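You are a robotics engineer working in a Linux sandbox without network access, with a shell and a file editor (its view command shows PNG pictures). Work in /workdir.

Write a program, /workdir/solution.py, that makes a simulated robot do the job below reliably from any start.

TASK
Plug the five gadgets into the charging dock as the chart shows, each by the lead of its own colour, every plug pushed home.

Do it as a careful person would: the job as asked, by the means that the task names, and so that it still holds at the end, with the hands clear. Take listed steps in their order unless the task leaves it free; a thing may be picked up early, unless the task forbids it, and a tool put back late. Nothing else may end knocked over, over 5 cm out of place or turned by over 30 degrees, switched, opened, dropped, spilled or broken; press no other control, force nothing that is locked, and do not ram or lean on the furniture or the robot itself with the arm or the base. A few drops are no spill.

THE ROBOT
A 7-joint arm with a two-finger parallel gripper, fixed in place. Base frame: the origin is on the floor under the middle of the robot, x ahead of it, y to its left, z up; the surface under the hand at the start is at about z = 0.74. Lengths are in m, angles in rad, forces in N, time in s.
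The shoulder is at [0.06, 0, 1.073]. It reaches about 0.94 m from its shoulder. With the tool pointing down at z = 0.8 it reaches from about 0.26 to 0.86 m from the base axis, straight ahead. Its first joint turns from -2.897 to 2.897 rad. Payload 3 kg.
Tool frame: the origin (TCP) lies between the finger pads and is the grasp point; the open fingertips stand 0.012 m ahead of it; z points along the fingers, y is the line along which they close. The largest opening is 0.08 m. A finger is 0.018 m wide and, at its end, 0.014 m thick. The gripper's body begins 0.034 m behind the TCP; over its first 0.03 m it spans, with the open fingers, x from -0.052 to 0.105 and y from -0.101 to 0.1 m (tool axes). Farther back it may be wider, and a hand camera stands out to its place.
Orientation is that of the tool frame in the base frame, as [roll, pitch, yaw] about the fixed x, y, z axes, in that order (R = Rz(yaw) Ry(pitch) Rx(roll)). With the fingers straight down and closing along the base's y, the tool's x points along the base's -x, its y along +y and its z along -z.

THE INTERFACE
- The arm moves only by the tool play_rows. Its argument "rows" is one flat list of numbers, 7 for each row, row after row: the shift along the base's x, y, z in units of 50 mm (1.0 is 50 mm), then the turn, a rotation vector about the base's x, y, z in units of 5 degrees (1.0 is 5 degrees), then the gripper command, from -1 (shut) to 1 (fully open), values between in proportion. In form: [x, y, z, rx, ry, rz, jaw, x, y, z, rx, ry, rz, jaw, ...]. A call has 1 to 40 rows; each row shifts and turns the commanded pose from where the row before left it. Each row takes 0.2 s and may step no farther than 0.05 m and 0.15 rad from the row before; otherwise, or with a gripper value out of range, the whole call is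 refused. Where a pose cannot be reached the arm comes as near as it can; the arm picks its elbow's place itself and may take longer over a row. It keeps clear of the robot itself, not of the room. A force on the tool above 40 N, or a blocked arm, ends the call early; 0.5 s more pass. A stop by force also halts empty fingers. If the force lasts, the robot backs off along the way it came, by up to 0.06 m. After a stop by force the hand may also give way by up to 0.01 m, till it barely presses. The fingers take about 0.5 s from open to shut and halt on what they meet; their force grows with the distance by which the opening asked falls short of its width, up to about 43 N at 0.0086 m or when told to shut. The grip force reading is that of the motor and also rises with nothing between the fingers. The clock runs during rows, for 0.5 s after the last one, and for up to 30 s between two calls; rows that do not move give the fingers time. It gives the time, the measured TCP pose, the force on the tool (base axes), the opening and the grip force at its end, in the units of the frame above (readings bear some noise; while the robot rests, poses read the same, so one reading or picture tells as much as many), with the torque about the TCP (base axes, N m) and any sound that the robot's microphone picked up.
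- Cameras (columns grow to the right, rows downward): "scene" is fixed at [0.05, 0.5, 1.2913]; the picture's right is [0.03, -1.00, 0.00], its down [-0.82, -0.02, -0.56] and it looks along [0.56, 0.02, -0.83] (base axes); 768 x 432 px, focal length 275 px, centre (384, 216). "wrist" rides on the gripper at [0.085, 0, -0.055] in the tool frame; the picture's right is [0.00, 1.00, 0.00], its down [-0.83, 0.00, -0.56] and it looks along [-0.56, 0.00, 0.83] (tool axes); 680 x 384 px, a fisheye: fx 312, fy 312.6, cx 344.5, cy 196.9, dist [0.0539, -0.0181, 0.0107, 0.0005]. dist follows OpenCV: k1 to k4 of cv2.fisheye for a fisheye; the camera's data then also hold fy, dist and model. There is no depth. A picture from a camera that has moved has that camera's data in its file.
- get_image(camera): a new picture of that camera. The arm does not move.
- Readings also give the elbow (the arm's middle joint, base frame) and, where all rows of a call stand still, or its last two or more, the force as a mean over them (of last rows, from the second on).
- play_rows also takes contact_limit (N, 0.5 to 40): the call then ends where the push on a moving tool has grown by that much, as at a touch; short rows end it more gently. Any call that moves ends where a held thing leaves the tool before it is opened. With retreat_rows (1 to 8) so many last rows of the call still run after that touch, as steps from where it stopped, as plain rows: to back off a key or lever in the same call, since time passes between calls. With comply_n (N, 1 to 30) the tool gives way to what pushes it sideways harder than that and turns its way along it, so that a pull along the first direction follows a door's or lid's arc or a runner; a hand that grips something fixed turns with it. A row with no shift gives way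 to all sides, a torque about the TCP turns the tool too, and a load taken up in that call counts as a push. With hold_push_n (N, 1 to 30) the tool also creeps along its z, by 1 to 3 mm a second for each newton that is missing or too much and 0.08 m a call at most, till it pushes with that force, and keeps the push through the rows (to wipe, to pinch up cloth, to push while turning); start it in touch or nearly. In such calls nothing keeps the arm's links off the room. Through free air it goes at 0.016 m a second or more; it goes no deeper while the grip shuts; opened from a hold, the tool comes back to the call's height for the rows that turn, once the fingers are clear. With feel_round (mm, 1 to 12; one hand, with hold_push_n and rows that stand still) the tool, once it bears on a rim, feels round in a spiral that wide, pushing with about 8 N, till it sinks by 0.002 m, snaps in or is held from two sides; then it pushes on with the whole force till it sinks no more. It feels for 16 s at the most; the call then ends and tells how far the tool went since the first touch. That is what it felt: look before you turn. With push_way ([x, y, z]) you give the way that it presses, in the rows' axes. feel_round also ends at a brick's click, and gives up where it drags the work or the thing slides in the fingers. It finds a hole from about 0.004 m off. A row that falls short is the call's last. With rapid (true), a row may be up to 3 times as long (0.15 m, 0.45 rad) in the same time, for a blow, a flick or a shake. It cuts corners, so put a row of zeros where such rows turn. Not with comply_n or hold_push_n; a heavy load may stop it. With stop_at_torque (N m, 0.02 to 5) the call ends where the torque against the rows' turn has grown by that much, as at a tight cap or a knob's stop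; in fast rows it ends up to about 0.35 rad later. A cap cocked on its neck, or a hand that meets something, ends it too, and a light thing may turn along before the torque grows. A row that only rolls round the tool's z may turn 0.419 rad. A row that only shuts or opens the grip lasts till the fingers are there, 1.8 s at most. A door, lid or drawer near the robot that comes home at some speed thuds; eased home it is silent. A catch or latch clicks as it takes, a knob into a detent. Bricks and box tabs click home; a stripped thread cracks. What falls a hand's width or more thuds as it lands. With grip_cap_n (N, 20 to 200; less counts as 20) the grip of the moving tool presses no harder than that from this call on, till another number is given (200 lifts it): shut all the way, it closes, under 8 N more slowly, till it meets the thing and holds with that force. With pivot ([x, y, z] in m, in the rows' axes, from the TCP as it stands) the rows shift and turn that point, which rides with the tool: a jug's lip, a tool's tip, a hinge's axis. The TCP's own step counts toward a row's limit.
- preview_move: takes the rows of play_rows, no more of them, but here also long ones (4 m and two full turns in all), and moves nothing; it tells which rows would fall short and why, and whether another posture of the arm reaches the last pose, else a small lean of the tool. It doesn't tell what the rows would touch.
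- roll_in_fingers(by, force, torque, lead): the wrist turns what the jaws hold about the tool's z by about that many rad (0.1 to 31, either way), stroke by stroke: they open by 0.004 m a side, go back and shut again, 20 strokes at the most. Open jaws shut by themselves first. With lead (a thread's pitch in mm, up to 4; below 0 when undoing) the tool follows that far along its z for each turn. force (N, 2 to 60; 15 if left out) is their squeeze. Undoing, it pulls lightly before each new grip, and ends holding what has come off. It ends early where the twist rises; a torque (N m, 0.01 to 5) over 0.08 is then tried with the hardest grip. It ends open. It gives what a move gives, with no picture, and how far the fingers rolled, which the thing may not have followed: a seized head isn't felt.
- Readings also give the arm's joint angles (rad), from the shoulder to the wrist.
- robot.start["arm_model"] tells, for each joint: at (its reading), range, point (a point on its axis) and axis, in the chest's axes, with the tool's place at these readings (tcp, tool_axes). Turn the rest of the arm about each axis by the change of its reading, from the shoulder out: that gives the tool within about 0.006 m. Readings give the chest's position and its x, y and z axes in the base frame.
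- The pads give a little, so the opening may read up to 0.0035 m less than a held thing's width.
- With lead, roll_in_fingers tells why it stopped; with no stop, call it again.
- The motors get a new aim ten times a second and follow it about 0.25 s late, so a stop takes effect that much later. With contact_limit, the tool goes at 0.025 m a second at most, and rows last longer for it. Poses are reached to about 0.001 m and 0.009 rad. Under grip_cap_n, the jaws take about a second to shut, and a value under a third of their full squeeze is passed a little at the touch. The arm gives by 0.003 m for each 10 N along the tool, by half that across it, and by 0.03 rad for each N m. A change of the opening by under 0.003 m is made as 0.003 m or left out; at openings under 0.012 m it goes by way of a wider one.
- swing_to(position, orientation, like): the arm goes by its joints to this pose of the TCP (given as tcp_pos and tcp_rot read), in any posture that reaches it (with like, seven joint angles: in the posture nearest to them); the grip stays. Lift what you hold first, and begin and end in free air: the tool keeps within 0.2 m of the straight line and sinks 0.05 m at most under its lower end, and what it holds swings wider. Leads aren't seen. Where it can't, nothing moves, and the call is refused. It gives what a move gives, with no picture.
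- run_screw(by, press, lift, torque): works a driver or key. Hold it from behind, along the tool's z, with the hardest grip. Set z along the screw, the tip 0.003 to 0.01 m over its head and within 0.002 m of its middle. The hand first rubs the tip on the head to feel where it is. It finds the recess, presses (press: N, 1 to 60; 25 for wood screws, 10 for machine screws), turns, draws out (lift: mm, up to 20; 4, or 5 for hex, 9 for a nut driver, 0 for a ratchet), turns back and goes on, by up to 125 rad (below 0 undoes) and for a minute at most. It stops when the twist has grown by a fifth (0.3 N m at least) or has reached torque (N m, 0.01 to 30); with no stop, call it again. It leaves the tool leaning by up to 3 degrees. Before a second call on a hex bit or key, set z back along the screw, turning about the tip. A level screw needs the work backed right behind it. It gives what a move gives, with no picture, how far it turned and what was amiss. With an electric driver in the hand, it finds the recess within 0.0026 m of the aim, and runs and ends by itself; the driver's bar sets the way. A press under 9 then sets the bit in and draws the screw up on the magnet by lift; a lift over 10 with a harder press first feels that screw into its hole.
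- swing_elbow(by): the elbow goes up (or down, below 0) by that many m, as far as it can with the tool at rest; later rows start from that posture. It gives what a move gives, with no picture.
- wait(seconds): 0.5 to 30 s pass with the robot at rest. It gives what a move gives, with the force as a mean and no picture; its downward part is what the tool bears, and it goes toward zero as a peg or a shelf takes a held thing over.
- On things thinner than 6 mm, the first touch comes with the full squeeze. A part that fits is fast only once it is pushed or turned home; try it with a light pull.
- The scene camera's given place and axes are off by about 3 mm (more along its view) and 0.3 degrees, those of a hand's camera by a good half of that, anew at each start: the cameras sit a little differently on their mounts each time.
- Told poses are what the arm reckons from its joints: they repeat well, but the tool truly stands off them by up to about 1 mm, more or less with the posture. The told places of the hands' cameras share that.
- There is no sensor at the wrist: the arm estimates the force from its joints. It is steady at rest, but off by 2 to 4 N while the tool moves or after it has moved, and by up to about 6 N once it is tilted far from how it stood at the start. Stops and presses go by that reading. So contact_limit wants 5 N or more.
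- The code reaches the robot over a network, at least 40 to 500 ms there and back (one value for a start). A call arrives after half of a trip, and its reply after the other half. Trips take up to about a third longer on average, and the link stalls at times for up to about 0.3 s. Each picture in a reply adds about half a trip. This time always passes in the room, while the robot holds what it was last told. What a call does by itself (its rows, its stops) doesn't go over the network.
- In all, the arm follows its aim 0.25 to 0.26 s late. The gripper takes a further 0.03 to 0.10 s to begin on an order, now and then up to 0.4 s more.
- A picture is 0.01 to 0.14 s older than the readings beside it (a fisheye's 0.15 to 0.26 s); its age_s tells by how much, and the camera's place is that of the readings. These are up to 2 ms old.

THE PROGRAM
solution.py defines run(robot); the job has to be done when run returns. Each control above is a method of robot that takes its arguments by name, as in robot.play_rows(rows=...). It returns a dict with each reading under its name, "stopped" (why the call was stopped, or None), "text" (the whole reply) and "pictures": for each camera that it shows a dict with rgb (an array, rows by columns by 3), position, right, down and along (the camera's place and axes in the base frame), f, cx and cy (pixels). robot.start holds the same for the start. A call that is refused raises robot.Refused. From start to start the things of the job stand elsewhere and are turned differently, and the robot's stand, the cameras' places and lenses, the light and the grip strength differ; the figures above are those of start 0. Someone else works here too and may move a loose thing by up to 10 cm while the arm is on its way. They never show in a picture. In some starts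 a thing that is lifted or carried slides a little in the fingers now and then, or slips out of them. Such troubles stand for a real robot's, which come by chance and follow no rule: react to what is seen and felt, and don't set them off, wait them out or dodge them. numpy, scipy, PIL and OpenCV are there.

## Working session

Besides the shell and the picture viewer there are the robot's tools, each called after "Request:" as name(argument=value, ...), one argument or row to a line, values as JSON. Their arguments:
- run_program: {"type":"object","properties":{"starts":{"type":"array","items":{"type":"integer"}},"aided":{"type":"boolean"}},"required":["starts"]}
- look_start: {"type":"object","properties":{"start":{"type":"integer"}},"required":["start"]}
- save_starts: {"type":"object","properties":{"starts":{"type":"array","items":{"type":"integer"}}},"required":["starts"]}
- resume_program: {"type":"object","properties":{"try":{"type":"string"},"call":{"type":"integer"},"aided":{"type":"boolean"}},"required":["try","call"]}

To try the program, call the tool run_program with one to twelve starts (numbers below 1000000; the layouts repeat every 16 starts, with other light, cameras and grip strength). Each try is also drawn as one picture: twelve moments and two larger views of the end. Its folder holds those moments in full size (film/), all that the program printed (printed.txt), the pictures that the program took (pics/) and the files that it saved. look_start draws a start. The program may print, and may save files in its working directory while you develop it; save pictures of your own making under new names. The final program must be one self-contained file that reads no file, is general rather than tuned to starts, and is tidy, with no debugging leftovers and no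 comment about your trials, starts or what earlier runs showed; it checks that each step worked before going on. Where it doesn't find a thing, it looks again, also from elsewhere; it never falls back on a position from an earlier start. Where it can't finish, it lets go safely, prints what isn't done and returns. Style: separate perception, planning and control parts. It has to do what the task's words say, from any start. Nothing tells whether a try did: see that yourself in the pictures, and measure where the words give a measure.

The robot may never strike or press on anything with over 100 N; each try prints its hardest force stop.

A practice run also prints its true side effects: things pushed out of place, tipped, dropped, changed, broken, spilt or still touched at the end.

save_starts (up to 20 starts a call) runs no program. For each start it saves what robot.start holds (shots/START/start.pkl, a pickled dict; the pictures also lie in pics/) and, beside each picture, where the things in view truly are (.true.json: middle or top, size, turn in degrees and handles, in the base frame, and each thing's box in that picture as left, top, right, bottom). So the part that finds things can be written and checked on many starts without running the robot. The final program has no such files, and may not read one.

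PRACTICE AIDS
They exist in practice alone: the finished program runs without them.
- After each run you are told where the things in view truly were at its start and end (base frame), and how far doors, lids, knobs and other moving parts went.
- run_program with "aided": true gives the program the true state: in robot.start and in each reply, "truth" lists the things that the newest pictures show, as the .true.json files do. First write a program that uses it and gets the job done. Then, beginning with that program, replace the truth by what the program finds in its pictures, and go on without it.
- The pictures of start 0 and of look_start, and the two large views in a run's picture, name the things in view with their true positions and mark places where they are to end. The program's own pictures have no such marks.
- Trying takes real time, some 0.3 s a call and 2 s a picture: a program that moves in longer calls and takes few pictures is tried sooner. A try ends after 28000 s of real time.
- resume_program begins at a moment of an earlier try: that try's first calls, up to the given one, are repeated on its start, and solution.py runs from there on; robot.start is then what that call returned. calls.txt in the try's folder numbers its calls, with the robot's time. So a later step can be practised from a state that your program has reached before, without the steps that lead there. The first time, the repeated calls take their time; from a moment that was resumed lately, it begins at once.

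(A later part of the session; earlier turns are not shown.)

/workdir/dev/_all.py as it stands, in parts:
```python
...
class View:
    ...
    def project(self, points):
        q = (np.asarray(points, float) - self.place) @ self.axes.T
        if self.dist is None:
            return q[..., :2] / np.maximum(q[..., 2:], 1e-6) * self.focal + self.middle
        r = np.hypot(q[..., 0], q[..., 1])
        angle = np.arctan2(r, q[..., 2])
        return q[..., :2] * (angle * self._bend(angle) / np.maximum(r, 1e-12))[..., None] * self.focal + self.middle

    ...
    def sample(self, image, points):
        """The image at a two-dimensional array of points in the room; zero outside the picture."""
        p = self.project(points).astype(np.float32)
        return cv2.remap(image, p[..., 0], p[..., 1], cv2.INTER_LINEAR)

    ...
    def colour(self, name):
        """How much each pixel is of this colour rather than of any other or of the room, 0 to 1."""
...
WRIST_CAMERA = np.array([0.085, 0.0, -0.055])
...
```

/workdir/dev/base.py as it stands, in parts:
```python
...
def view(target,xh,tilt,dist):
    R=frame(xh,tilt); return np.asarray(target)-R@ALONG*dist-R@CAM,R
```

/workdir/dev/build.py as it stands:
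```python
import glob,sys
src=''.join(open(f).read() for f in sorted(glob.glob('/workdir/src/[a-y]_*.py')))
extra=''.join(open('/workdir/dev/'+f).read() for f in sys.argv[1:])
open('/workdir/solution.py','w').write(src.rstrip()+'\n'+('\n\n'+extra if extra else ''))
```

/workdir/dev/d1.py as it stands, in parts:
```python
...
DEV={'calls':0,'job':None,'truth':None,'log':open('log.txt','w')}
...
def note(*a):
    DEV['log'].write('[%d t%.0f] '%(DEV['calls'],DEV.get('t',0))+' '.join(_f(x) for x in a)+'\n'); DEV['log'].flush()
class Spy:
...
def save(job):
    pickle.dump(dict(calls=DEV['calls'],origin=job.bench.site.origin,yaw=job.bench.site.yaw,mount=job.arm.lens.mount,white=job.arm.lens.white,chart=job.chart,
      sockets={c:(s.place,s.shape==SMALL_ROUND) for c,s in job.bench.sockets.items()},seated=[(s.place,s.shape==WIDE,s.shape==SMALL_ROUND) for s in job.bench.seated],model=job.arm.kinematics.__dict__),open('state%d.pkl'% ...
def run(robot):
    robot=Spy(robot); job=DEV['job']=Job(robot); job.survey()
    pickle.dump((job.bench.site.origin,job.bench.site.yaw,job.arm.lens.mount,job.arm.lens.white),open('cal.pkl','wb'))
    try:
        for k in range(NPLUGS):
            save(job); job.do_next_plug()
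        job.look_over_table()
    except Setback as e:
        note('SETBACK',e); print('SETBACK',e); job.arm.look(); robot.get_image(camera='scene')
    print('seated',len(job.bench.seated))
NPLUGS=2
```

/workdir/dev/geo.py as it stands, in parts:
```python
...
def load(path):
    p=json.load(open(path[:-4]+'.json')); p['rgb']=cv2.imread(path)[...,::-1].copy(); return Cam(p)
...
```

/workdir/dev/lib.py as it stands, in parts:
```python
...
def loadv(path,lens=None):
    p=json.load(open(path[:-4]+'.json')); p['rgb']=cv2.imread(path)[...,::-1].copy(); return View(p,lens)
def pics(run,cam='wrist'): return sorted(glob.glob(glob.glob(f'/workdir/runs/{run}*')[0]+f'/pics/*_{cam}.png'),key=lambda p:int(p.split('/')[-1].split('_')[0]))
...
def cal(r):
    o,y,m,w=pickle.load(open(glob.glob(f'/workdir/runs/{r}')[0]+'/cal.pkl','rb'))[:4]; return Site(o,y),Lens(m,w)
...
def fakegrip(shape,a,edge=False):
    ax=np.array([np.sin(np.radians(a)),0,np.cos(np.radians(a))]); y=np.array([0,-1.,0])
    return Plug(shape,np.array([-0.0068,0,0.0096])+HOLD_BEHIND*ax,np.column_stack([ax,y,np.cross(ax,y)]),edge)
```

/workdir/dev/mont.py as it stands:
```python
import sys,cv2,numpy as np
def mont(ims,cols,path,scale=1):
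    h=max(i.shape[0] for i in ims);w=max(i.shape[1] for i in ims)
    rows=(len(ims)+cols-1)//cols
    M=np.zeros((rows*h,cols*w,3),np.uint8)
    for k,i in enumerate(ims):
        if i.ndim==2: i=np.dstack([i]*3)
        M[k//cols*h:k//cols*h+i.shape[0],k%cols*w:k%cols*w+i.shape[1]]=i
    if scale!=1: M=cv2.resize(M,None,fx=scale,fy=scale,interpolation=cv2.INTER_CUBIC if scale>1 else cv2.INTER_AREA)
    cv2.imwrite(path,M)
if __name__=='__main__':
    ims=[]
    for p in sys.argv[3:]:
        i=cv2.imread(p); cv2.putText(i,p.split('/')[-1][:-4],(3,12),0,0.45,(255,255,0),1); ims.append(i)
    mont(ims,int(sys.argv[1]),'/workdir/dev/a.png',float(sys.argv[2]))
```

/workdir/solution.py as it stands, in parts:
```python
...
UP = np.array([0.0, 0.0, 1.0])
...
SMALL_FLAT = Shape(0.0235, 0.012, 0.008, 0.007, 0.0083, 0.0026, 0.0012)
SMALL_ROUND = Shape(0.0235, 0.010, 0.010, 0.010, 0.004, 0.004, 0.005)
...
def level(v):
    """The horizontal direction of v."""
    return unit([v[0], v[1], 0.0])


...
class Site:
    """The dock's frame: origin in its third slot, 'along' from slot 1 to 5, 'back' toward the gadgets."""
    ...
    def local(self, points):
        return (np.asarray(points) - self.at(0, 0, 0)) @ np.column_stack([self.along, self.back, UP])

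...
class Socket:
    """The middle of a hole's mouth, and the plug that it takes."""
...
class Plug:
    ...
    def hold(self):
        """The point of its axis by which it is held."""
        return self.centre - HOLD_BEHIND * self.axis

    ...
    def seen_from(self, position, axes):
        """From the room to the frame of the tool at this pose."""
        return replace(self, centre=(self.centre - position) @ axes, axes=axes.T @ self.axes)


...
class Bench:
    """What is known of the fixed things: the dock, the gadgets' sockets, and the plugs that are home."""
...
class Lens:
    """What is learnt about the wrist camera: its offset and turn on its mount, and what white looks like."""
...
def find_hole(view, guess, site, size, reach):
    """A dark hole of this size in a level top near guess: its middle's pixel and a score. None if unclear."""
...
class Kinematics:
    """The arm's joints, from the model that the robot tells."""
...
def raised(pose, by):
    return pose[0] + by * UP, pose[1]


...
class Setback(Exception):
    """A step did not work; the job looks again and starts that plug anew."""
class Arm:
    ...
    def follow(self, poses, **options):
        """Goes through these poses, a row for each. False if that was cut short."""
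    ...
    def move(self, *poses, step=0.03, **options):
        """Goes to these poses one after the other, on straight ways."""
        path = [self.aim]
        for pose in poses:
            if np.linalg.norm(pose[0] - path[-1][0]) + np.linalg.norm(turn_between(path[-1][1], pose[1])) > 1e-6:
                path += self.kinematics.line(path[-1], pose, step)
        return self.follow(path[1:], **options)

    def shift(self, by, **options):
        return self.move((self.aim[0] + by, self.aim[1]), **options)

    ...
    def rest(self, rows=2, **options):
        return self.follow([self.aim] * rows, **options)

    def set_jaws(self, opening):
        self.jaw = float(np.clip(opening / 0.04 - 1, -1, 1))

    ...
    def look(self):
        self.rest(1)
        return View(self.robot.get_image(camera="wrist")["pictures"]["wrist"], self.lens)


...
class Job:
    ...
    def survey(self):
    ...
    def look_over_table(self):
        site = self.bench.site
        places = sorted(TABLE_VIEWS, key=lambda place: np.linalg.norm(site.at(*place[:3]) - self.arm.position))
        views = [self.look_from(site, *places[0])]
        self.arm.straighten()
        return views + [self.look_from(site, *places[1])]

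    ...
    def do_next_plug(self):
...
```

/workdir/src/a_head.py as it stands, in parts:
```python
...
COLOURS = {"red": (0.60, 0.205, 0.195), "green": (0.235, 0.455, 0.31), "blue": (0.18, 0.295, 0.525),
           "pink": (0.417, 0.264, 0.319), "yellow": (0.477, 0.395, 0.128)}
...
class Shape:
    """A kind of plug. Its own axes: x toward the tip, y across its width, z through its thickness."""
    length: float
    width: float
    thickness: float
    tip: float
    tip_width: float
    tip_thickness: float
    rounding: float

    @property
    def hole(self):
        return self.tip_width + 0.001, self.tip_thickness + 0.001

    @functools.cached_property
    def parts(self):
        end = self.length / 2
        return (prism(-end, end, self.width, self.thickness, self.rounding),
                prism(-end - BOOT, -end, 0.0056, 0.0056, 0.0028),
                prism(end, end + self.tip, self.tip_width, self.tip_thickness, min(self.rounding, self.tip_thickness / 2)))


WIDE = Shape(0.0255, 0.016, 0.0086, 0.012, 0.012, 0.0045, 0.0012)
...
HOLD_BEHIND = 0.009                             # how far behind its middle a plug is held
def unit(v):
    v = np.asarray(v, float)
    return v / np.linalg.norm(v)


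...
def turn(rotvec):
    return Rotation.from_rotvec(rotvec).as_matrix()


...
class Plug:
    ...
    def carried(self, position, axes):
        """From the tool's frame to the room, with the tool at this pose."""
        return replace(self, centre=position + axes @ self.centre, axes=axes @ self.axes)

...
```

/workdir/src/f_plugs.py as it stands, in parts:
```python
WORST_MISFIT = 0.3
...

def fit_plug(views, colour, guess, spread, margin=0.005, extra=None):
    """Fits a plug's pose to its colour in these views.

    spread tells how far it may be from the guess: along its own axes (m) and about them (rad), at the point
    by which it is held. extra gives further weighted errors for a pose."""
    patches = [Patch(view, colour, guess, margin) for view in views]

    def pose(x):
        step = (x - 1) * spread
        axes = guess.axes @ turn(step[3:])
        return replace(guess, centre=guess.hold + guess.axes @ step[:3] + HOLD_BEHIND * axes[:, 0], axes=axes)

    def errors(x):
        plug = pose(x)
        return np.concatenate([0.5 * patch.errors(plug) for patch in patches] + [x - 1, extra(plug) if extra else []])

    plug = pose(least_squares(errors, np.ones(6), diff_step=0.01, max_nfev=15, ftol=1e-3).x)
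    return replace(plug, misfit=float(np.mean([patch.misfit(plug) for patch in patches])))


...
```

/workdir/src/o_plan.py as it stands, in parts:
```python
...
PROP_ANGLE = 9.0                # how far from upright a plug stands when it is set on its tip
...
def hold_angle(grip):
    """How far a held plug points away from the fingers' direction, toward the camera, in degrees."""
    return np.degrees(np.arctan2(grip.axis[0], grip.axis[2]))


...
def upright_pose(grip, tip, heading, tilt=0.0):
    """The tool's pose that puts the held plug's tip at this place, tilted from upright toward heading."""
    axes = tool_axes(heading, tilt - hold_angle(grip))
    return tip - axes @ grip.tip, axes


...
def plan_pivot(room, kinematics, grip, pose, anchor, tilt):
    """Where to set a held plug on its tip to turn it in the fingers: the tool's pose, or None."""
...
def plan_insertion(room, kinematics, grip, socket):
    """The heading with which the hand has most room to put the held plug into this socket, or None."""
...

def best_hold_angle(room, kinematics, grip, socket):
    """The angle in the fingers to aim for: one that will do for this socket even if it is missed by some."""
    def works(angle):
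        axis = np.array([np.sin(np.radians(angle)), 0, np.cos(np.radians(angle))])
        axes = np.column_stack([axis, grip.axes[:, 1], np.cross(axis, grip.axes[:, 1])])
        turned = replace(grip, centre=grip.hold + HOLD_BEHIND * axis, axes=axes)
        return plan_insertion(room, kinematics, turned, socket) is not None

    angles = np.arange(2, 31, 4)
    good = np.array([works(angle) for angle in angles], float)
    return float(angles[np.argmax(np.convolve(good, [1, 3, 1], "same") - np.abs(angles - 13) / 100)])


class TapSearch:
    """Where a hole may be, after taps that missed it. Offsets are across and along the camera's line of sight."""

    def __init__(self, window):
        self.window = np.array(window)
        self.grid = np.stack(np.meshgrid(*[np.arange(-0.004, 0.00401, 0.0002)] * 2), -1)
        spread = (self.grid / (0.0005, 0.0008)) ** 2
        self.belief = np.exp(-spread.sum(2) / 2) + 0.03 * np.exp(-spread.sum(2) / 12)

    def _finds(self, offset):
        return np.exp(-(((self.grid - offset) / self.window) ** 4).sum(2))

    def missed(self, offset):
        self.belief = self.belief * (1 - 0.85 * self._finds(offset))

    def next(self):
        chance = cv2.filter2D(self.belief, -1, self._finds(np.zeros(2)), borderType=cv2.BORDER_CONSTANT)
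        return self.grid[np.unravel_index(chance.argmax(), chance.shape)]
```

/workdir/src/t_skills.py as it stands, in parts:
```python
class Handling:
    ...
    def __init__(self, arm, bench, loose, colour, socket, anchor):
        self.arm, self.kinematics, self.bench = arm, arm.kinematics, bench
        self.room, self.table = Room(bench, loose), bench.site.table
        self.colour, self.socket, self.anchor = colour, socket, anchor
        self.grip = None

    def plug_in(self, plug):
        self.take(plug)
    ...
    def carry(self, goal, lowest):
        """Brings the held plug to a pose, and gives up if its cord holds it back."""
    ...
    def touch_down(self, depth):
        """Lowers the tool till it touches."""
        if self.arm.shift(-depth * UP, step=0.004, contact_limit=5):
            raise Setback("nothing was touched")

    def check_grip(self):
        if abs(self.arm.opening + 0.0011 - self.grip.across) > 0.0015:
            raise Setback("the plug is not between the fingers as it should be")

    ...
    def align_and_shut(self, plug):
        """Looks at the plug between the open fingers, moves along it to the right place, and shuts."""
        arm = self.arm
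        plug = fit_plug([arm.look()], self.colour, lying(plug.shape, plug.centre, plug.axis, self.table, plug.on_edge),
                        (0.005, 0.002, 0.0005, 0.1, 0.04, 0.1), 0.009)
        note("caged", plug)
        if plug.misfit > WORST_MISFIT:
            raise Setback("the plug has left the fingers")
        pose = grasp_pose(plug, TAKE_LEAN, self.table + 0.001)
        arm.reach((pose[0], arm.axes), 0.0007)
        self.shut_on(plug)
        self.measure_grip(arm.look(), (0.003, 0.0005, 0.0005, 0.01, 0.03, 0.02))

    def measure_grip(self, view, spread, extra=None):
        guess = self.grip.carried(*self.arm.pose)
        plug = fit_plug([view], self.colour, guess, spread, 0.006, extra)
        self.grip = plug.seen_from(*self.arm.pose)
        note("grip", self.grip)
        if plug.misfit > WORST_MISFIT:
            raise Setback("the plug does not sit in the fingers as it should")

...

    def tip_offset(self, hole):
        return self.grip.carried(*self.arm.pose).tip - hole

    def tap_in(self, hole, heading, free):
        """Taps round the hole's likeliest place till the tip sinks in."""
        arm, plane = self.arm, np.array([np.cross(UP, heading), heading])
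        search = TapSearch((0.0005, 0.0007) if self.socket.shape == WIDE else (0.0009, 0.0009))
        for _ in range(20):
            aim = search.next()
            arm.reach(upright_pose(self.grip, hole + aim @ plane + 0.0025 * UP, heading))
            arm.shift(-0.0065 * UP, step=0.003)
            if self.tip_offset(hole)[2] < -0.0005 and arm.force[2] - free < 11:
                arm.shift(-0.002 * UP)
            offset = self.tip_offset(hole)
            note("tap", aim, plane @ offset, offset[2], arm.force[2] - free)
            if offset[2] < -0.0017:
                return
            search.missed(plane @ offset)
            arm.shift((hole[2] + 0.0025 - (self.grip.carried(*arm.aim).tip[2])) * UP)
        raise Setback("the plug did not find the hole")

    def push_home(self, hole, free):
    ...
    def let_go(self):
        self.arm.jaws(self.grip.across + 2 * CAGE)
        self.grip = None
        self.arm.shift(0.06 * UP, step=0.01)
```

```bash
cd /workdir; cat dev/lib.py dev/last.py dev/t7.py; ls runs | tail -8; cat runs/025*/log.txt; ls runs/025*/ runs/025*/pics
```

```text
import sys,glob,json,pickle,cv2,numpy as np,os
from mont import mont
np.set_printoptions(precision=4,suppress=True,linewidth=200)
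_src=''.join(open(f).read() for f in sorted(glob.glob('/workdir/src/[a-y]_*.py')))
open('/workdir/dev/_all.py','w').write(_src)
from _all import *
def loadv(path,lens=None):
    p=json.load(open(path[:-4]+'.json')); p['rgb']=cv2.imread(path)[...,::-1].copy(); return View(p,lens)
def pics(run,cam='wrist'): return sorted(glob.glob(glob.glob(f'/workdir/runs/{run}*')[0]+f'/pics/*_{cam}.png'),key=lambda p:int(p.split('/')[-1].split('_')[0]))
PAL={'red':(0,0,255),'green':(0,255,0),'blue':(255,60,0),'pink':(255,100,255),'yellow':(0,255,255)}
def colmap(v):
    o=np.repeat((v.light*60)[...,None],3,2)
    for k,c in PAL.items(): m=v.colour(k)[...,None]; o=o*(1-m)+m*np.array(c)
    return o.clip(0,255).astype(np.uint8)
def bright(v): return np.ascontiguousarray((v.rgb/v.lens.white*230).clip(0,255).astype(np.uint8)[...,::-1])
def draw(im,v,plug,col=(255,255,255),k=1):
    for part in plug.parts():
        h=cv2.convexHull((v.project(part)*k*16+(k-1)*8).astype(np.int32)); cv2.polylines(im,[h],True,col,1,cv2.LINE_AA,4)
def crop(v,plug,size=0.07,out=220,im=None,plugs=None):
    c=v.project(plug.centre); s=size/2*v.focal[0]/np.linalg.norm(plug.centre-v.place); k=out/2/s
    M=np.array([[k,0,out/2-k*c[0]],[0,k,out/2-k*c[1]]]); o=cv2.warpAffine(bright(v) if im is None else im,M,(out,out),flags=cv2.INTER_CUBIC)
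    for pl in ([plug] if plugs is None else plugs):
      for part in pl.parts():
        h=cv2.convexHull(((v.project(part)*k+M[:,2])*16).astype(np.int32)); cv2.polylines(o,[h],True,(255,255,255),1,cv2.LINE_AA,4)
    return o
def name(s): return 'W' if s==WIDE else 'r' if s==SMALL_ROUND else 's'
def cal(r):
    o,y,m,w=pickle.load(open(glob.glob(f'/workdir/runs/{r}')[0]+'/cal.pkl','rb'))[:4]; return Site(o,y),Lens(m,w)
DOCKS={0:(0.473,0.501,-45),1:(0.367,0.535,-45),2:(0.402,0.57,-45),3:(0.474,0.571,-45),7:(0.508,0.465,-45),9:(0.508,0.536,-45),10:(0.367,0.466,-45),13:(0.472,0.361,-45),15:(0.638,-0.08,-90)}
def fake(k):
    x,y,a=DOCKS[k]; site=Site(np.array([x,y,0.7736]),np.radians(a))
    b=Bench(site,{c:Socket(site.at(d,0.079,h),SMALL_ROUND if c=='red' else SMALL_FLAT) for c,d,h in zip(COLOURS,[-.156,-.078,0,.078,.156],[.1126,.0926,.1078,.1057,.1197])})
    return b,Kinematics(pickle.load(open(f'/workdir/shots/{k}/start.pkl','rb')))
def fakegrip(shape,a,edge=False):
    ax=np.array([np.sin(np.radians(a)),0,np.cos(np.radians(a))]); y=np.array([0,-1.,0])
    return Plug(shape,np.array([-0.0068,0,0.0096])+HOLD_BEHIND*ax,np.column_stack([ax,y,np.cross(ax,y)]),edge)
import cv2,glob,numpy as np,sys
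from mont import mont
run,cols,idx=sys.argv[1],int(sys.argv[2]),[int(v) for v in sys.argv[3:]]
f=sorted(glob.glob(glob.glob(f'../runs/{run}*')[0]+'/pics/*.png'))
ims=[]
for k in idx:
    p=f[k] if k<0 else [q for q in f if int(q.split('/')[-1].split('_')[0])==k][0]
    i=cv2.imread(p)
    if 'scene' in p: i=cv2.resize(i[90:320,200:608],(680,384),interpolation=cv2.INTER_CUBIC)
    i=np.clip(i*min(2.5,110/i.mean()),0,255).astype(np.uint8); cv2.putText(i,p.split('/')[-1][:4],(5,20),0,0.6,(0,255,255),1); ims.append(i)
mont(ims,cols,'a.png')
from lib import *
r=sys.argv[1]; c=sys.argv[2]; site,lens=cal(r); P=pics(r); ims=[]
for k in sys.argv[3:]:
    v=loadv(P[int(k)],lens); g=lambda a:np.repeat((a*255).astype(np.uint8)[...,None],3,2)
    ims+=[cv2.resize(i[160:384,230:460],None,fx=2,fy=2) for i in (bright(v),g(v.colour(c)),g(v.cover(c)))]
    print(v.rgb[275:300,338:352].mean((0,1)),v.rgb[275:300,338:352].std((0,1)),v.light[275:300,338:352].mean())
mont(ims,3,'a.png')
022_start11
022_start15
022_start3
022_start8
022_start9
023_start0
024_start0
025_start0
[24 t42] next green W [ 184.8 -150.1    4.2] hd-99 p-0 m0.06
[27 t52] over W [ 184.2 -150.1    3.1] hd-99 p-1 m0.04 False
[31 t56] caged W [ 183.9 -150.     4.1] hd-99 p-1 m0.06
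[33 t59] shut W a=44.5 yaw=-0.0 hold[-6.8  0.   9.3] tip[14.1  0.  30.5] m0.00 14.9mm 43.30
[35 t60]    truth hold~ [-1.3 -0.6 13.5] tilt 90 lean 45.49 foot [0.74, 0.749]
[35 t60] grip W a=44.1 yaw=0.0 hold[-6.4 -0.4  9.6] tip[14.3 -0.4 30.9] m0.05
[37 t67] touch -0.5mm
[39 t70] press 13.70 15.3mm 14.00
[40 t72] stroked 4.90
[44 t76]    truth hold~ [-7.  -0.1 14.1] tilt 22 lean -0.11 foot [0.767, 0.812]
[44 t76] grip W a=8.6 yaw=0.1 hold[-9.  -0.4 10.3] tip[-4.5 -0.3 39.7] m0.17
[48 t90]    truth hold~ [-6.4  0.  15. ] tilt 14 lean -8.71 foot [0.801, 0.848]
[48 t90] grip W a=17.2 yaw=0.4 hold[-7.2  0.1  6.4] tip[ 1.6  0.3 34.8] m0.43
[48 t90] SETBACK the plug does not sit in the fingers as it should
[50 t92]    truth hold~ [-6.5  0.  14.1] tilt 14 lean -8.71 foot [0.801, 0.848]
[51 t92]    truth hold~ [-6.5  0.  14.1] tilt 14 lean -8.71 foot [0.801, 0.848]
runs/025_start0/:
cal.pkl
calls.txt
film
film.png
log.txt
pics
printed.txt
solution.py
state18.pkl

runs/025_start0/pics:
000_scene.json
000_scene.png
000_wrist.json
000_wrist.png
005_wrist.json
005_wrist.png
009_wrist.json
009_wrist.png
012_wrist.json
012_wrist.png
017_wrist.json
017_wrist.png
022_wrist.json
022_wrist.png
026_wrist.json
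026_wrist.png
029_wrist.json
029_wrist.png
033_wrist.json
033_wrist.png
037_wrist.json
037_wrist.png
042_wrist.json
042_wrist.png
053_wrist.json
053_wrist.png
058_wrist.json
058_wrist.png
060_wrist.json
060_wrist.png
061_scene.json
061_scene.png
```

```bash
cd /workdir/dev; python3 last.py 025 2 42 53 58 61
```

```text
(no output)
```

View /workdir/dev/a.png

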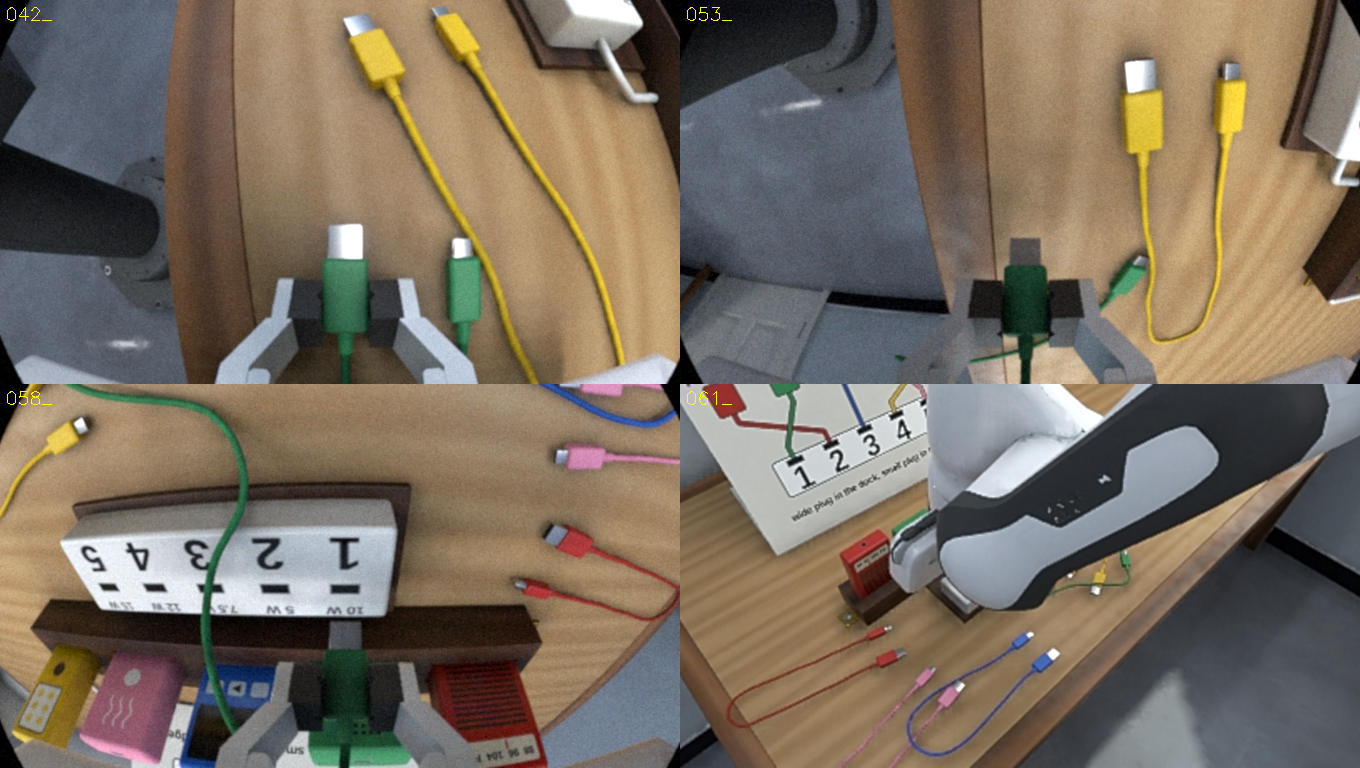

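```bash
cd /workdir; cat > src/g_grip.py <<'EOF'
def slid(grip, across=0.0, along=0.0, angle=0.0):
    """A held plug after it has slid and turned between the pads."""
    axes = turn([0, angle, 0]) @ grip.axes
    hold = grip.hold + along * grip.axis + across * np.cross([0, 1.0, 0], grip.axis)
    return replace(grip, centre=hold + HOLD_BEHIND * axes[:, 0], axes=axes)


def facing(plug, eye):
    """The normal of the held plug's side that is turned to the camera."""
    return plug.axes[:, 2] * np.sign((eye - plug.centre) @ plug.axes[:, 2])


class Shoulder:
    """The line of sight past the end of a held plug's body, where its colour gives way to the metal."""

    def __init__(self, view, pose, colour, grip):
        plug, self.ray = grip.carried(*pose), None
        steps = np.arange(-0.014, 0.014, 0.0001)
        line = plug.centre + (plug.shape.length / 2 + steps[:, None]) * plug.axis + plug.height / 2 * facing(plug, view.place)
        strip = line[:, None] + np.linspace(-0.001, 0.001, 7)[:, None] * plug.axes[:, 1]
        coloured = view.sample(view.colour(colour), strip).mean(1)
        drop = np.convolve(coloured, np.r_[-np.ones(30), np.ones(30)] / 30, "same")[30:-30]
        if drop.max() < 0.5:
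            return
        k = 30 + int(drop.argmax())
        paint = view.sample((view.rgb / view.lens.white).astype(np.float32), strip).mean(1) @ (np.array(COLOURS[colour]) - 1 / 3)
        for _ in range(2):
            body, metal = paint[max(k - 20, 0):k - 10].mean(), paint[k + 10:k + 20].mean()
            end = k - 10.5 + np.clip((paint[k - 10:k + 10] - metal) / (body - metal), 0, 1).sum()
            k = int(np.clip(round(end), 20, len(steps) - 21))
        self.eye = (view.place - pose[0]) @ pose[1]
        self.ray = unit(line[0] + end * 0.0001 * plug.axis - view.place) @ pose[1]

    def miss(self, grip):
        """How far the body of this plug ends beyond that line."""
        radius = 0.0012
        corner = grip.centre + (grip.shape.length / 2 - radius) * grip.axis + (grip.height / 2 - radius) * facing(grip, self.eye)
        return (corner - self.eye) @ unit(grip.axis - (grip.axis @ self.ray) * self.ray) + radius


def fit_grip(grip, spread, errors):
    """The way that the plug sits between the pads, within spread (across, along, angle), by these weighted errors."""
    x = least_squares(lambda x: np.r_[x, errors(slid(grip, *(x * spread)))], np.zeros(3)).x
    return slid(grip, *(x * spread))


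def locate_hole(grip, spread, shoulder, touched, guess, sighting):
    """The grip and the hole's place together: from the plug's shoulder, a touch beside the hole and a sighting of it."""
    def model(x):
        return slid(grip, *(x[:3] * spread)), guess + 0.0007 * x[3:]

    def errors(x):
        held, hole = model(x)
        seen = (sighting[0].project(hole) - sighting[1]) / 0.5 if sighting else []
        return np.r_[x, shoulder.miss(held) / 0.00015, (held.carried(*touched).bottom - hole[2]) / 0.00015, seen]

    return model(least_squares(errors, np.zeros(6)).x)


EOF
python3 - <<'EOF'
import re
p='/workdir/src/a_head.py'; s=open(p).read()
s=s.replace('''    def parts(self):
        """The corners of the body''','''    @property
    def bottom(self):
        return self.parts()[2][:, 2].min()

    def parts(self):
        """The corners of the body''')
open(p,'w').write(s)
EOF
cd dev; cat > t9.py <<'EOF'
from lib import *
site,lens=cal('025*'); P=pics('025')
def pose(v):
    A=np.array([[0,1,0],[-0.83,0,-0.56],[-0.56,0,0.83]]); u,_,vt=np.linalg.svd(A); A=u@vt
    R=v.told_axes.T@A
    return v.told_place-R@WRIST_CAMERA,R
for n,a,h in (('042',44.1,(-6.4,-.4,9.6)),('053',18,(-9,-.4,9)),('058',18,(-9,-.4,9))):
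    v=loadv([p for p in P if n in p.split('/')[-1]][0],lens)
    g=fakegrip(WIDE,a); g.centre=np.array(h)/1000+0.005*g.axis
    s=Shoulder(v,pose(v),'green',g); print(n,s.ray,s.miss(g)*1000)
EOF
python3 t9.py; cat ../runs/025*/pics/042_wrist.json | head -c 900
```

```text
042 [-0.711  -0.0002  0.7032] -0.045488839362067476
053 [-0.7249 -0.0002  0.6888] -0.3410076477120018
058 [-0.7256 -0.0002  0.6881] -0.2301211753717484
{"position": [0.4881, 0.2759, 0.8543], "right": [0.8087, 0.5883, -0.0023], "down": [0.5767, -0.7934, -0.1951], "along": [-0.1166, 0.1565, -0.9808], "f": 312.0, "cx": 344.5, "cy": 196.9, "fy": 312.6, "dist": [0.0539, -0.0181, 0.0107, 0.0005], "model": "fisheye", "age_s": 0.202}
```

```bash
cd /workdir; python3 - <<'EOF'
p='/workdir/src/o_plan.py'; s=open(p).read()
a=s.index('def best_hold_angle'); b=s.index('class TapSearch')
s=s[:a]+'''def best_hold_angle(room, kinematics, grip, socket):
    """The angle in the fingers that does for this socket with the least turning and some to spare, or None."""
    @functools.cache
    def works(angle):
        return plan_insertion(room, kinematics, slid(grip, angle=np.radians(angle - now)), socket) is not None

    now = hold_angle(grip)
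    if works(now) and (now < 32 or works(now + 3)):
        return now
    for spare in (4, 2, 0):
        for angle in range(26, 1, -2):
            if all(works(angle + off) for off in (0, spare, -spare)):
                return angle
    return None


'''+s[b:]
s=s.replace('''    def __init__(self, window):
        self.window = np.array(window)
        self.grid = np.stack(np.meshgrid(*[np.arange(-0.004, 0.00401, 0.0002)] * 2), -1)
        spread = (self.grid / (0.0005, 0.0008)) ** 2
''','''    def __init__(self, window, doubt):
        self.window = np.array(window)
        self.grid = np.stack(np.meshgrid(*[np.arange(-0.005, 0.00501, 0.0002)] * 2), -1)
        spread = (self.grid / doubt) ** 2
''')
open(p,'w').write(s)

p='/workdir/src/t_skills.py'; s=open(p).read()
a=s.index('        self.measure_grip(arm.look(), (0.003, 0.0005, 0.0005'); b=s.index('    def tip_offset')
s=s[:a]+'''        view = arm.look()
        plug = fit_plug([view], self.colour, self.grip.carried(*arm.pose), (0.003, 0.0005, 0.0003, 0.01, 0.015, 0.02), 0.006)
        if plug.misfit > WORST_MISFIT:
            raise Setback("the plug does not sit in the fingers as it should")
        self.grip = plug.seen_from(*arm.pose)
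        shoulder = self.see_shoulder(view)
        note("grip", self.grip, shoulder.miss(self.grip))
        self.grip = fit_grip(self.grip, (0.0001, 0.002, 0.001), lambda grip: shoulder.miss(grip) / 0.00015)

    def see_shoulder(self, view):
        shoulder = Shoulder(view, self.arm.pose, self.colour, self.grip)
        if shoulder.ray is None:
            raise Setback("the plug is not seen in the fingers")
        return shoulder

    # -- turning it in the fingers --------------------------------------------------------------------

    def stand_up(self):
        """Turns the plug in the fingers till the hand can put it upright into its socket."""
        for _ in range(4):
            wanted = best_hold_angle(self.room, self.kinematics, self.grip, self.socket)
            if wanted is None:
                raise Setback("the hand has no room at the socket")
            if wanted == hold_angle(self.grip):
                return
            self.pivot(wanted)
        raise Setback("the plug would not turn in the fingers")

    def pivot(self, wanted):
        """Presses the plug's tip on the table and, with a light grip, moves the hand on over it."""
        arm, angle = self.arm, hold_angle(self.grip)
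        tilt = np.clip((angle - wanted) / 2, -PROP_ANGLE, PROP_ANGLE)
        pose = plan_pivot(self.room, self.kinematics, self.grip, arm.pose, self.anchor, tilt)
        if pose is None:
            raise Setback("there is no room to turn the plug")
        self.carry(raised(pose, 0.01), 0.045)
        free, heading = arm.force[2], level(arm.axes[:, 0])
        self.touch_down(0.018)
        propped = self.grip.carried(*arm.pose)
        note("touch", propped.bottom - self.table)
        arm.rest(3, grip_cap_n=20)
        for _ in range(4):
            missing = 14 - (arm.force[2] - free)
            if missing > 1.5:
                arm.shift(-missing / 3500 * UP, step=0.002)
        lever, tilts = np.linalg.norm(self.grip.tip - self.grip.hold), np.radians(np.linspace(tilt, tilt + wanted - angle, 9))
        steps = lever * (np.outer(np.sin(tilts[0]) - np.sin(tilts), heading) + np.outer(np.cos(tilts) - np.cos(tilts[0]), UP))
        steps += np.outer(np.linspace(0, 0.002, 9), np.sign(tilt) * heading - 0.5 * UP)
        note("press", arm.force[2] - free, steps[-1], wanted)
        arm.follow([(arm.aim[0] + step, arm.aim[1]) for step in steps[1:]])
        stood = arm.pose
        note("stroked", arm.force - free * UP)
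        arm.shift(0.02 * UP, step=0.01, grip_cap_n=200)
        self.check_grip()
        self.grip = slid(self.grip, angle=np.radians(wanted - angle))
        shoulder = self.see_shoulder(arm.look())

        def errors(grip):
            plug = grip.carried(*stood)
            return shoulder.miss(grip) / 0.00015, (plug.bottom - propped.bottom) / 0.0004, (plug.tip - propped.tip) @ heading / 0.0007

        self.grip = fit_grip(self.grip, (0.0015, 0.0015, 0.2), errors)
        self.doubt = np.array([0.0008, 0.0005, 0.04])
        note("pivoted", self.grip, np.array(errors(self.grip)) + 1e-9)

    # -- putting it in --------------------------------------------------------------------------------

    def insert(self):
        arm, site, socket = self.arm, self.bench.site, self.socket
        heading = plan_insertion(self.room, self.kinematics, self.grip, socket)
        self.carry(upright_pose(self.grip, socket.place + 0.04 * UP, heading), 0.08)
        view = arm.look()
        shoulder, found = self.see_shoulder(view), find_hole(view, socket.place, site, socket.shape.hole, 0.003)
        note("hover", shoulder.miss(self.grip), found and found[1], arm.joints)
        if abs(shoulder.miss(self.grip)) > 0.0006:
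            self.doubt = np.array([0.0015, 0.005, 0.06])
        self.grip = fit_grip(self.grip, self.doubt, lambda grip: shoulder.miss(grip) / 0.00015)
        beside = 0.008 * site.back if socket.shape == WIDE else -0.0115 * np.sign(site.local(socket.place)[0] + 0.01) * site.along
        arm.move(upright_pose(self.grip, socket.place + beside + 0.006 * UP, heading), step=0.01)
        free = arm.force[2]
        self.touch_down(0.012)
        note("touch", self.grip.carried(*arm.pose).bottom - socket.place[2], arm.force[2] - free)
        self.grip, hole = locate_hole(self.grip, self.doubt, shoulder, arm.pose, socket.place, found and (view, found[0]))
        note("grip", self.grip, "hole", site.local(hole) - site.local(socket.place))
        arm.shift(0.004 * UP)
        self.tap_in(hole, heading, free)
        self.push_home(hole, free)
        self.let_go()

'''+s[b:]
s=s.replace('''        self.grip = None

    def plug_in''','''        self.grip = None                        # the held plug, in the tool's frame
        self.doubt = np.array([0.0004, 0.0004, 0.015])      # how well that is known: across, along, angle

    def plug_in''')
s=s.replace("TapSearch((0.0005, 0.0007) if self.socket.shape == WIDE else (0.0009, 0.0009))","TapSearch((0.0005, 0.0007) if self.socket.shape == WIDE else (0.0009, 0.0009), (0.0004, 0.0004 + self.doubt[0]))")
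open(p,'w').write(s)
p='/workdir/src/f_plugs.py'; s=open(p).read()
s=s.replace('margin=0.005, extra=None','margin=0.005').replace('by which it is held. extra gives further weighted errors for a pose."""','by which it is held."""').replace('[x - 1, extra(plug) if extra else []]','[x - 1]')
open(p,'w').write(s)
EOF
cd dev; python3 build.py d1.py; python3 -c "import ast;ast.parse(open('../solution.py').read())"; cat ../runs/025*/calls.txt | head -30 | cut -c1-150
```

```text
1 8.7 s play_rows
2 9.8 s play_rows
3 10.6 s play_rows
4 10.7 s get_image
5 14.2 s play_rows
6 15.1 s play_rows
7 15.2 s get_image
8 17.7 s play_rows
9 18.5 s play_rows
10 18.7 s get_image
11 19.8 s play_rows
12 22.8 s play_rows
13 23.7 s play_rows
14 23.8 s get_image
15 24.7 s play_rows
16 28.6 s play_rows
17 29.4 s play_rows
18 29.5 s get_image
19 37.3 s play_rows
20 38.1 s play_rows
21 38.2 s get_image
22 41.2 s play_rows
23 42.0 s play_rows
24 42.1 s get_image
25 51.2 s play_rows
26 52.0 s play_rows
27 52.2 s get_image
28 53.6 s play_rows
29 55.3 s play_rows
30 56.1 s play_rows
```

```bash
cd /workdir/dev; cat > build.py <<'EOF'
"""build.py            -> clean solution;  build.py N [state.pkl] -> with dev harness"""
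import glob,sys,base64,re
src=''.join(open(f).read() for f in sorted(glob.glob('/workdir/src/[a-y]_*.py')))
if len(sys.argv)>1:
    extra=open('/workdir/dev/d1.py').read()+'NPLUGS=%s\n'%sys.argv[1]
    extra+='STATE=%r\n'%(base64.b64encode(open(glob.glob(sys.argv[2])[0],'rb').read()) if len(sys.argv)>2 else None)
    src=src.rstrip()+'\n\n\n'+extra
else:
    src=re.sub(r'(?m)^ *note\(.*\n','',src).rstrip()+'\n'
compile(src,'solution.py','exec')
open('/workdir/solution.py','w').write(src)
EOF
python3 - <<'EOF'
p='d1.py'; s=open(p).read()
s=s[:s.index('def run(robot)')]+'''def load(robot):
    st=pickle.loads(base64.b64decode(STATE)); DEV['calls']=st['calls']
    Kinematics.__init__=lambda s,start: s.__dict__.update(st['model'])
    robot.start=robot.wait(seconds=0.5); job=DEV['job']=Job(robot)
    job.arm.lens=Lens(st['mount'],st['white']); job.chart=st['chart']; job.arm.set_jaws(job.arm.opening)
    job.bench=Bench(Site(st['origin'],st['yaw']),{c:Socket(p,SMALL_ROUND if r else SMALL_FLAT) for c,(p,r) in st['sockets'].items()},
        [Socket(p,WIDE if w else SMALL_ROUND if r else SMALL_FLAT) for p,w,r in st['seated']])
    return job
def run(robot):
    robot=Spy(robot)
    if STATE: job=load(robot)
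    else: job=DEV['job']=Job(robot); job.survey()
    pickle.dump((job.bench.site.origin,job.bench.site.yaw,job.arm.lens.mount,job.arm.lens.white),open('cal.pkl','wb'))
    try:
        for k in range(NPLUGS):
            save(job); job.do_next_plug()
        save(job); job.look_over_table()
    except Setback as e:
        note('SETBACK',e); print('SETBACK',e); job.arm.look(); robot.get_image(camera='scene')
    print('seated',len(job.bench.seated))
'''
open(p,'w').write(s)
EOF
python3 build.py 2
```

```text
(no output)
```

Request:
run_program(
  starts=[0],
  aided=true,
)

```text
start 0: the program ran to its end; ended at 132 s after 79 calls; force stops 0; side effects: dock lead green b is still touched; picture: runs/026_start0/film.png
truly, at the start (base frame, m): red lead middle [0.278, 0.75, 0.742]; wide red plug middle [0.317, 0.641, 0.744], turned 37.0 degrees; small red plug middle [0.354, 0.662, 0.745], turned -69.0 degrees; green lead middle [0.581, 0.187, 0.742]; wide green plug middle [0.497, 0.266, 0.744], turned -110.0 degrees; small green plug middle [0.532, 0.29, 0.744], turned 124.0 degrees; blue lead middle [0.259, 0.536, 0.743]; wide blue plug middle [0.318, 0.437, 0.744], turned 20.0 degrees; small blue plug middle [0.348, 0.467, 0.744], turned -56.0 degrees; pink lead middle [0.187, 0.64, 0.742]; wide pink plug middle [0.267, 0.556, 0.744], turned -26.0 degrees; small pink plug middle [0.291, 0.591, 0.744], turned -36.0 degrees; yellow lead middle [0.561, 0.315, 0.742]; wide yellow plug middle [0.45, 0.351, 0.744], turned 142.0 degrees; small yellow plug middle [0.474, 0.385, 0.744], turned 143.0 degrees; music player middle [0.529, 0.557, 0.798], turned -45.0 degrees
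truly, at the end (base frame, m): red lead middle [0.278, 0.75, 0.742]; wide red plug middle [0.317, 0.641, 0.744], turned 37.0 degrees; small red plug middle [0.354, 0.662, 0.745], turned -69.0 degrees; green lead middle [0.443, 0.424, 0.769]; wide green plug middle [0.425, 0.549, 0.785], turned 45.0 degrees; small green plug middle [0.507, 0.29, 0.747], turned -74.0 degrees; blue lead middle [0.259, 0.536, 0.743]; wide blue plug middle [0.318, 0.437, 0.744], turned 20.0 degrees; small blue plug middle [0.348, 0.467, 0.744], turned -56.0 degrees; pink lead middle [0.187, 0.64, 0.742]; wide pink plug middle [0.267, 0.556, 0.744], turned -26.0 degrees; small pink plug middle [0.291, 0.591, 0.744], turned -36.0 degrees; yellow lead middle [0.562, 0.318, 0.742]; wide yellow plug middle [0.449, 0.352, 0.744], turned 74.0 degrees; small yellow plug middle [0.474, 0.385, 0.744], turned 147.0 degrees; pocket torch middle [0.639, 0.447, 0.804], turned -45.0 degrees
SETBACK the plug is not between the fingers as it should be
seated 1
```

```bash
cd /workdir; cat runs/026*/log.txt
```

```text
[24 t42] next green W [ 185.1 -150.     4.2] hd-99 p-0 m0.06
[27 t52] over W [ 184.5 -149.5    3.3] hd-99 p-1 m0.04 False
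[31 t57] caged W [ 184.6 -149.2    4. ] hd-99 p-1 m0.06
[33 t60] shut W a=44.0 yaw=-0.0 hold[-6.8 -0.   9.7] tip[16.6 -0.  34. ] m0.00 14.9mm 43.00
[35 t61]    truth hold~ [ 0.8 -0.1 16.1] tilt 90 lean 46.01 foot [0.74, 0.749]
[35 t61] grip W a=43.9 yaw=0.5 hold[-6.6 -0.4  9.9] tip[16.8 -0.1 34.2] m0.05 -0.0mm
[37 t68] touch -1.3mm
[41 t72] press 14.90 [-8.8  8.9 -1. ] 26
[42 t74] stroked [-2.4 -0.3 13.5]
[45 t76]    truth hold~ [-4.  -0.4 17.5] tilt 10 lean -34.49 foot [0.755, 0.802]
[45 t76] pivoted W a=24.7 yaw=0.5 hold[-8.2 -0.4  8.9] tip[ 5.9 -0.1 39.5] m0.05 [ 0.4  0.7 -0.1]
[48 t89]    truth hold~ [-3.3  0.2 17.7] tilt 0 lean -24.58 foot [0.815, 0.861]
[48 t89] hover 0.1mm 0.94 [ 1.1  0.5 -0.1  2.1 -0.3  0.1  0.5]
[50 t92] touch -0.6mm 0.20
[50 t92] grip W a=24.9 yaw=0.5 hold[-8.  -0.4  8.5] tip[ 6.2 -0.1 39.1] m0.05 hole [-0.3  0.6 -0.3]
[56 t98] tap [-0. -0.] [0.3 0. ] -3.4mm 5.60
[56 t98] push 3.4mm 5.60 False [0. 0. 0.] [-2.  -2.3  7.2]
[57 t99] push 5.9mm 10.30 False [ 0.   0.  -2.5] [-3.5 -4.5 11.9]
[58 t100] push 8.2mm 14.60 False [ 0.1  0.1 -4.8] [-1.8 -4.8 16.2]
[59 t101] push 11.6mm 17.00 True [ 0.3  0.2 -8.2] [-0.8 -4.8 18.6]
[69 t114] next green s [ 172.9 -125.6    4. ] hd150 p0 m0.08
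[72 t124] over s [ 172.9 -125.5    5. ] hd151 p-0 m0.08 True
[76 t131] shut s a=89.8 yaw=0.0 hold[ 0.2 -0.   7.9] tip[27.9 -0.   8. ] m0.00 13.2mm 43.00
[76 t131] SETBACK the plug is not between the fingers as it should be
[78 t132]    truth hold~ [10.2  0.4  6. ] tilt 90 lean 0.17 foot [0.74, 0.754]
[79 t132]    truth hold~ [10.2  0.4  6. ] tilt 90 lean 0.17 foot [0.74, 0.754]
```

```bash
cd /workdir/dev; python3 last.py 026 2 -6 -5 -4 -3 -2 -1
```

```text
(no output)
```

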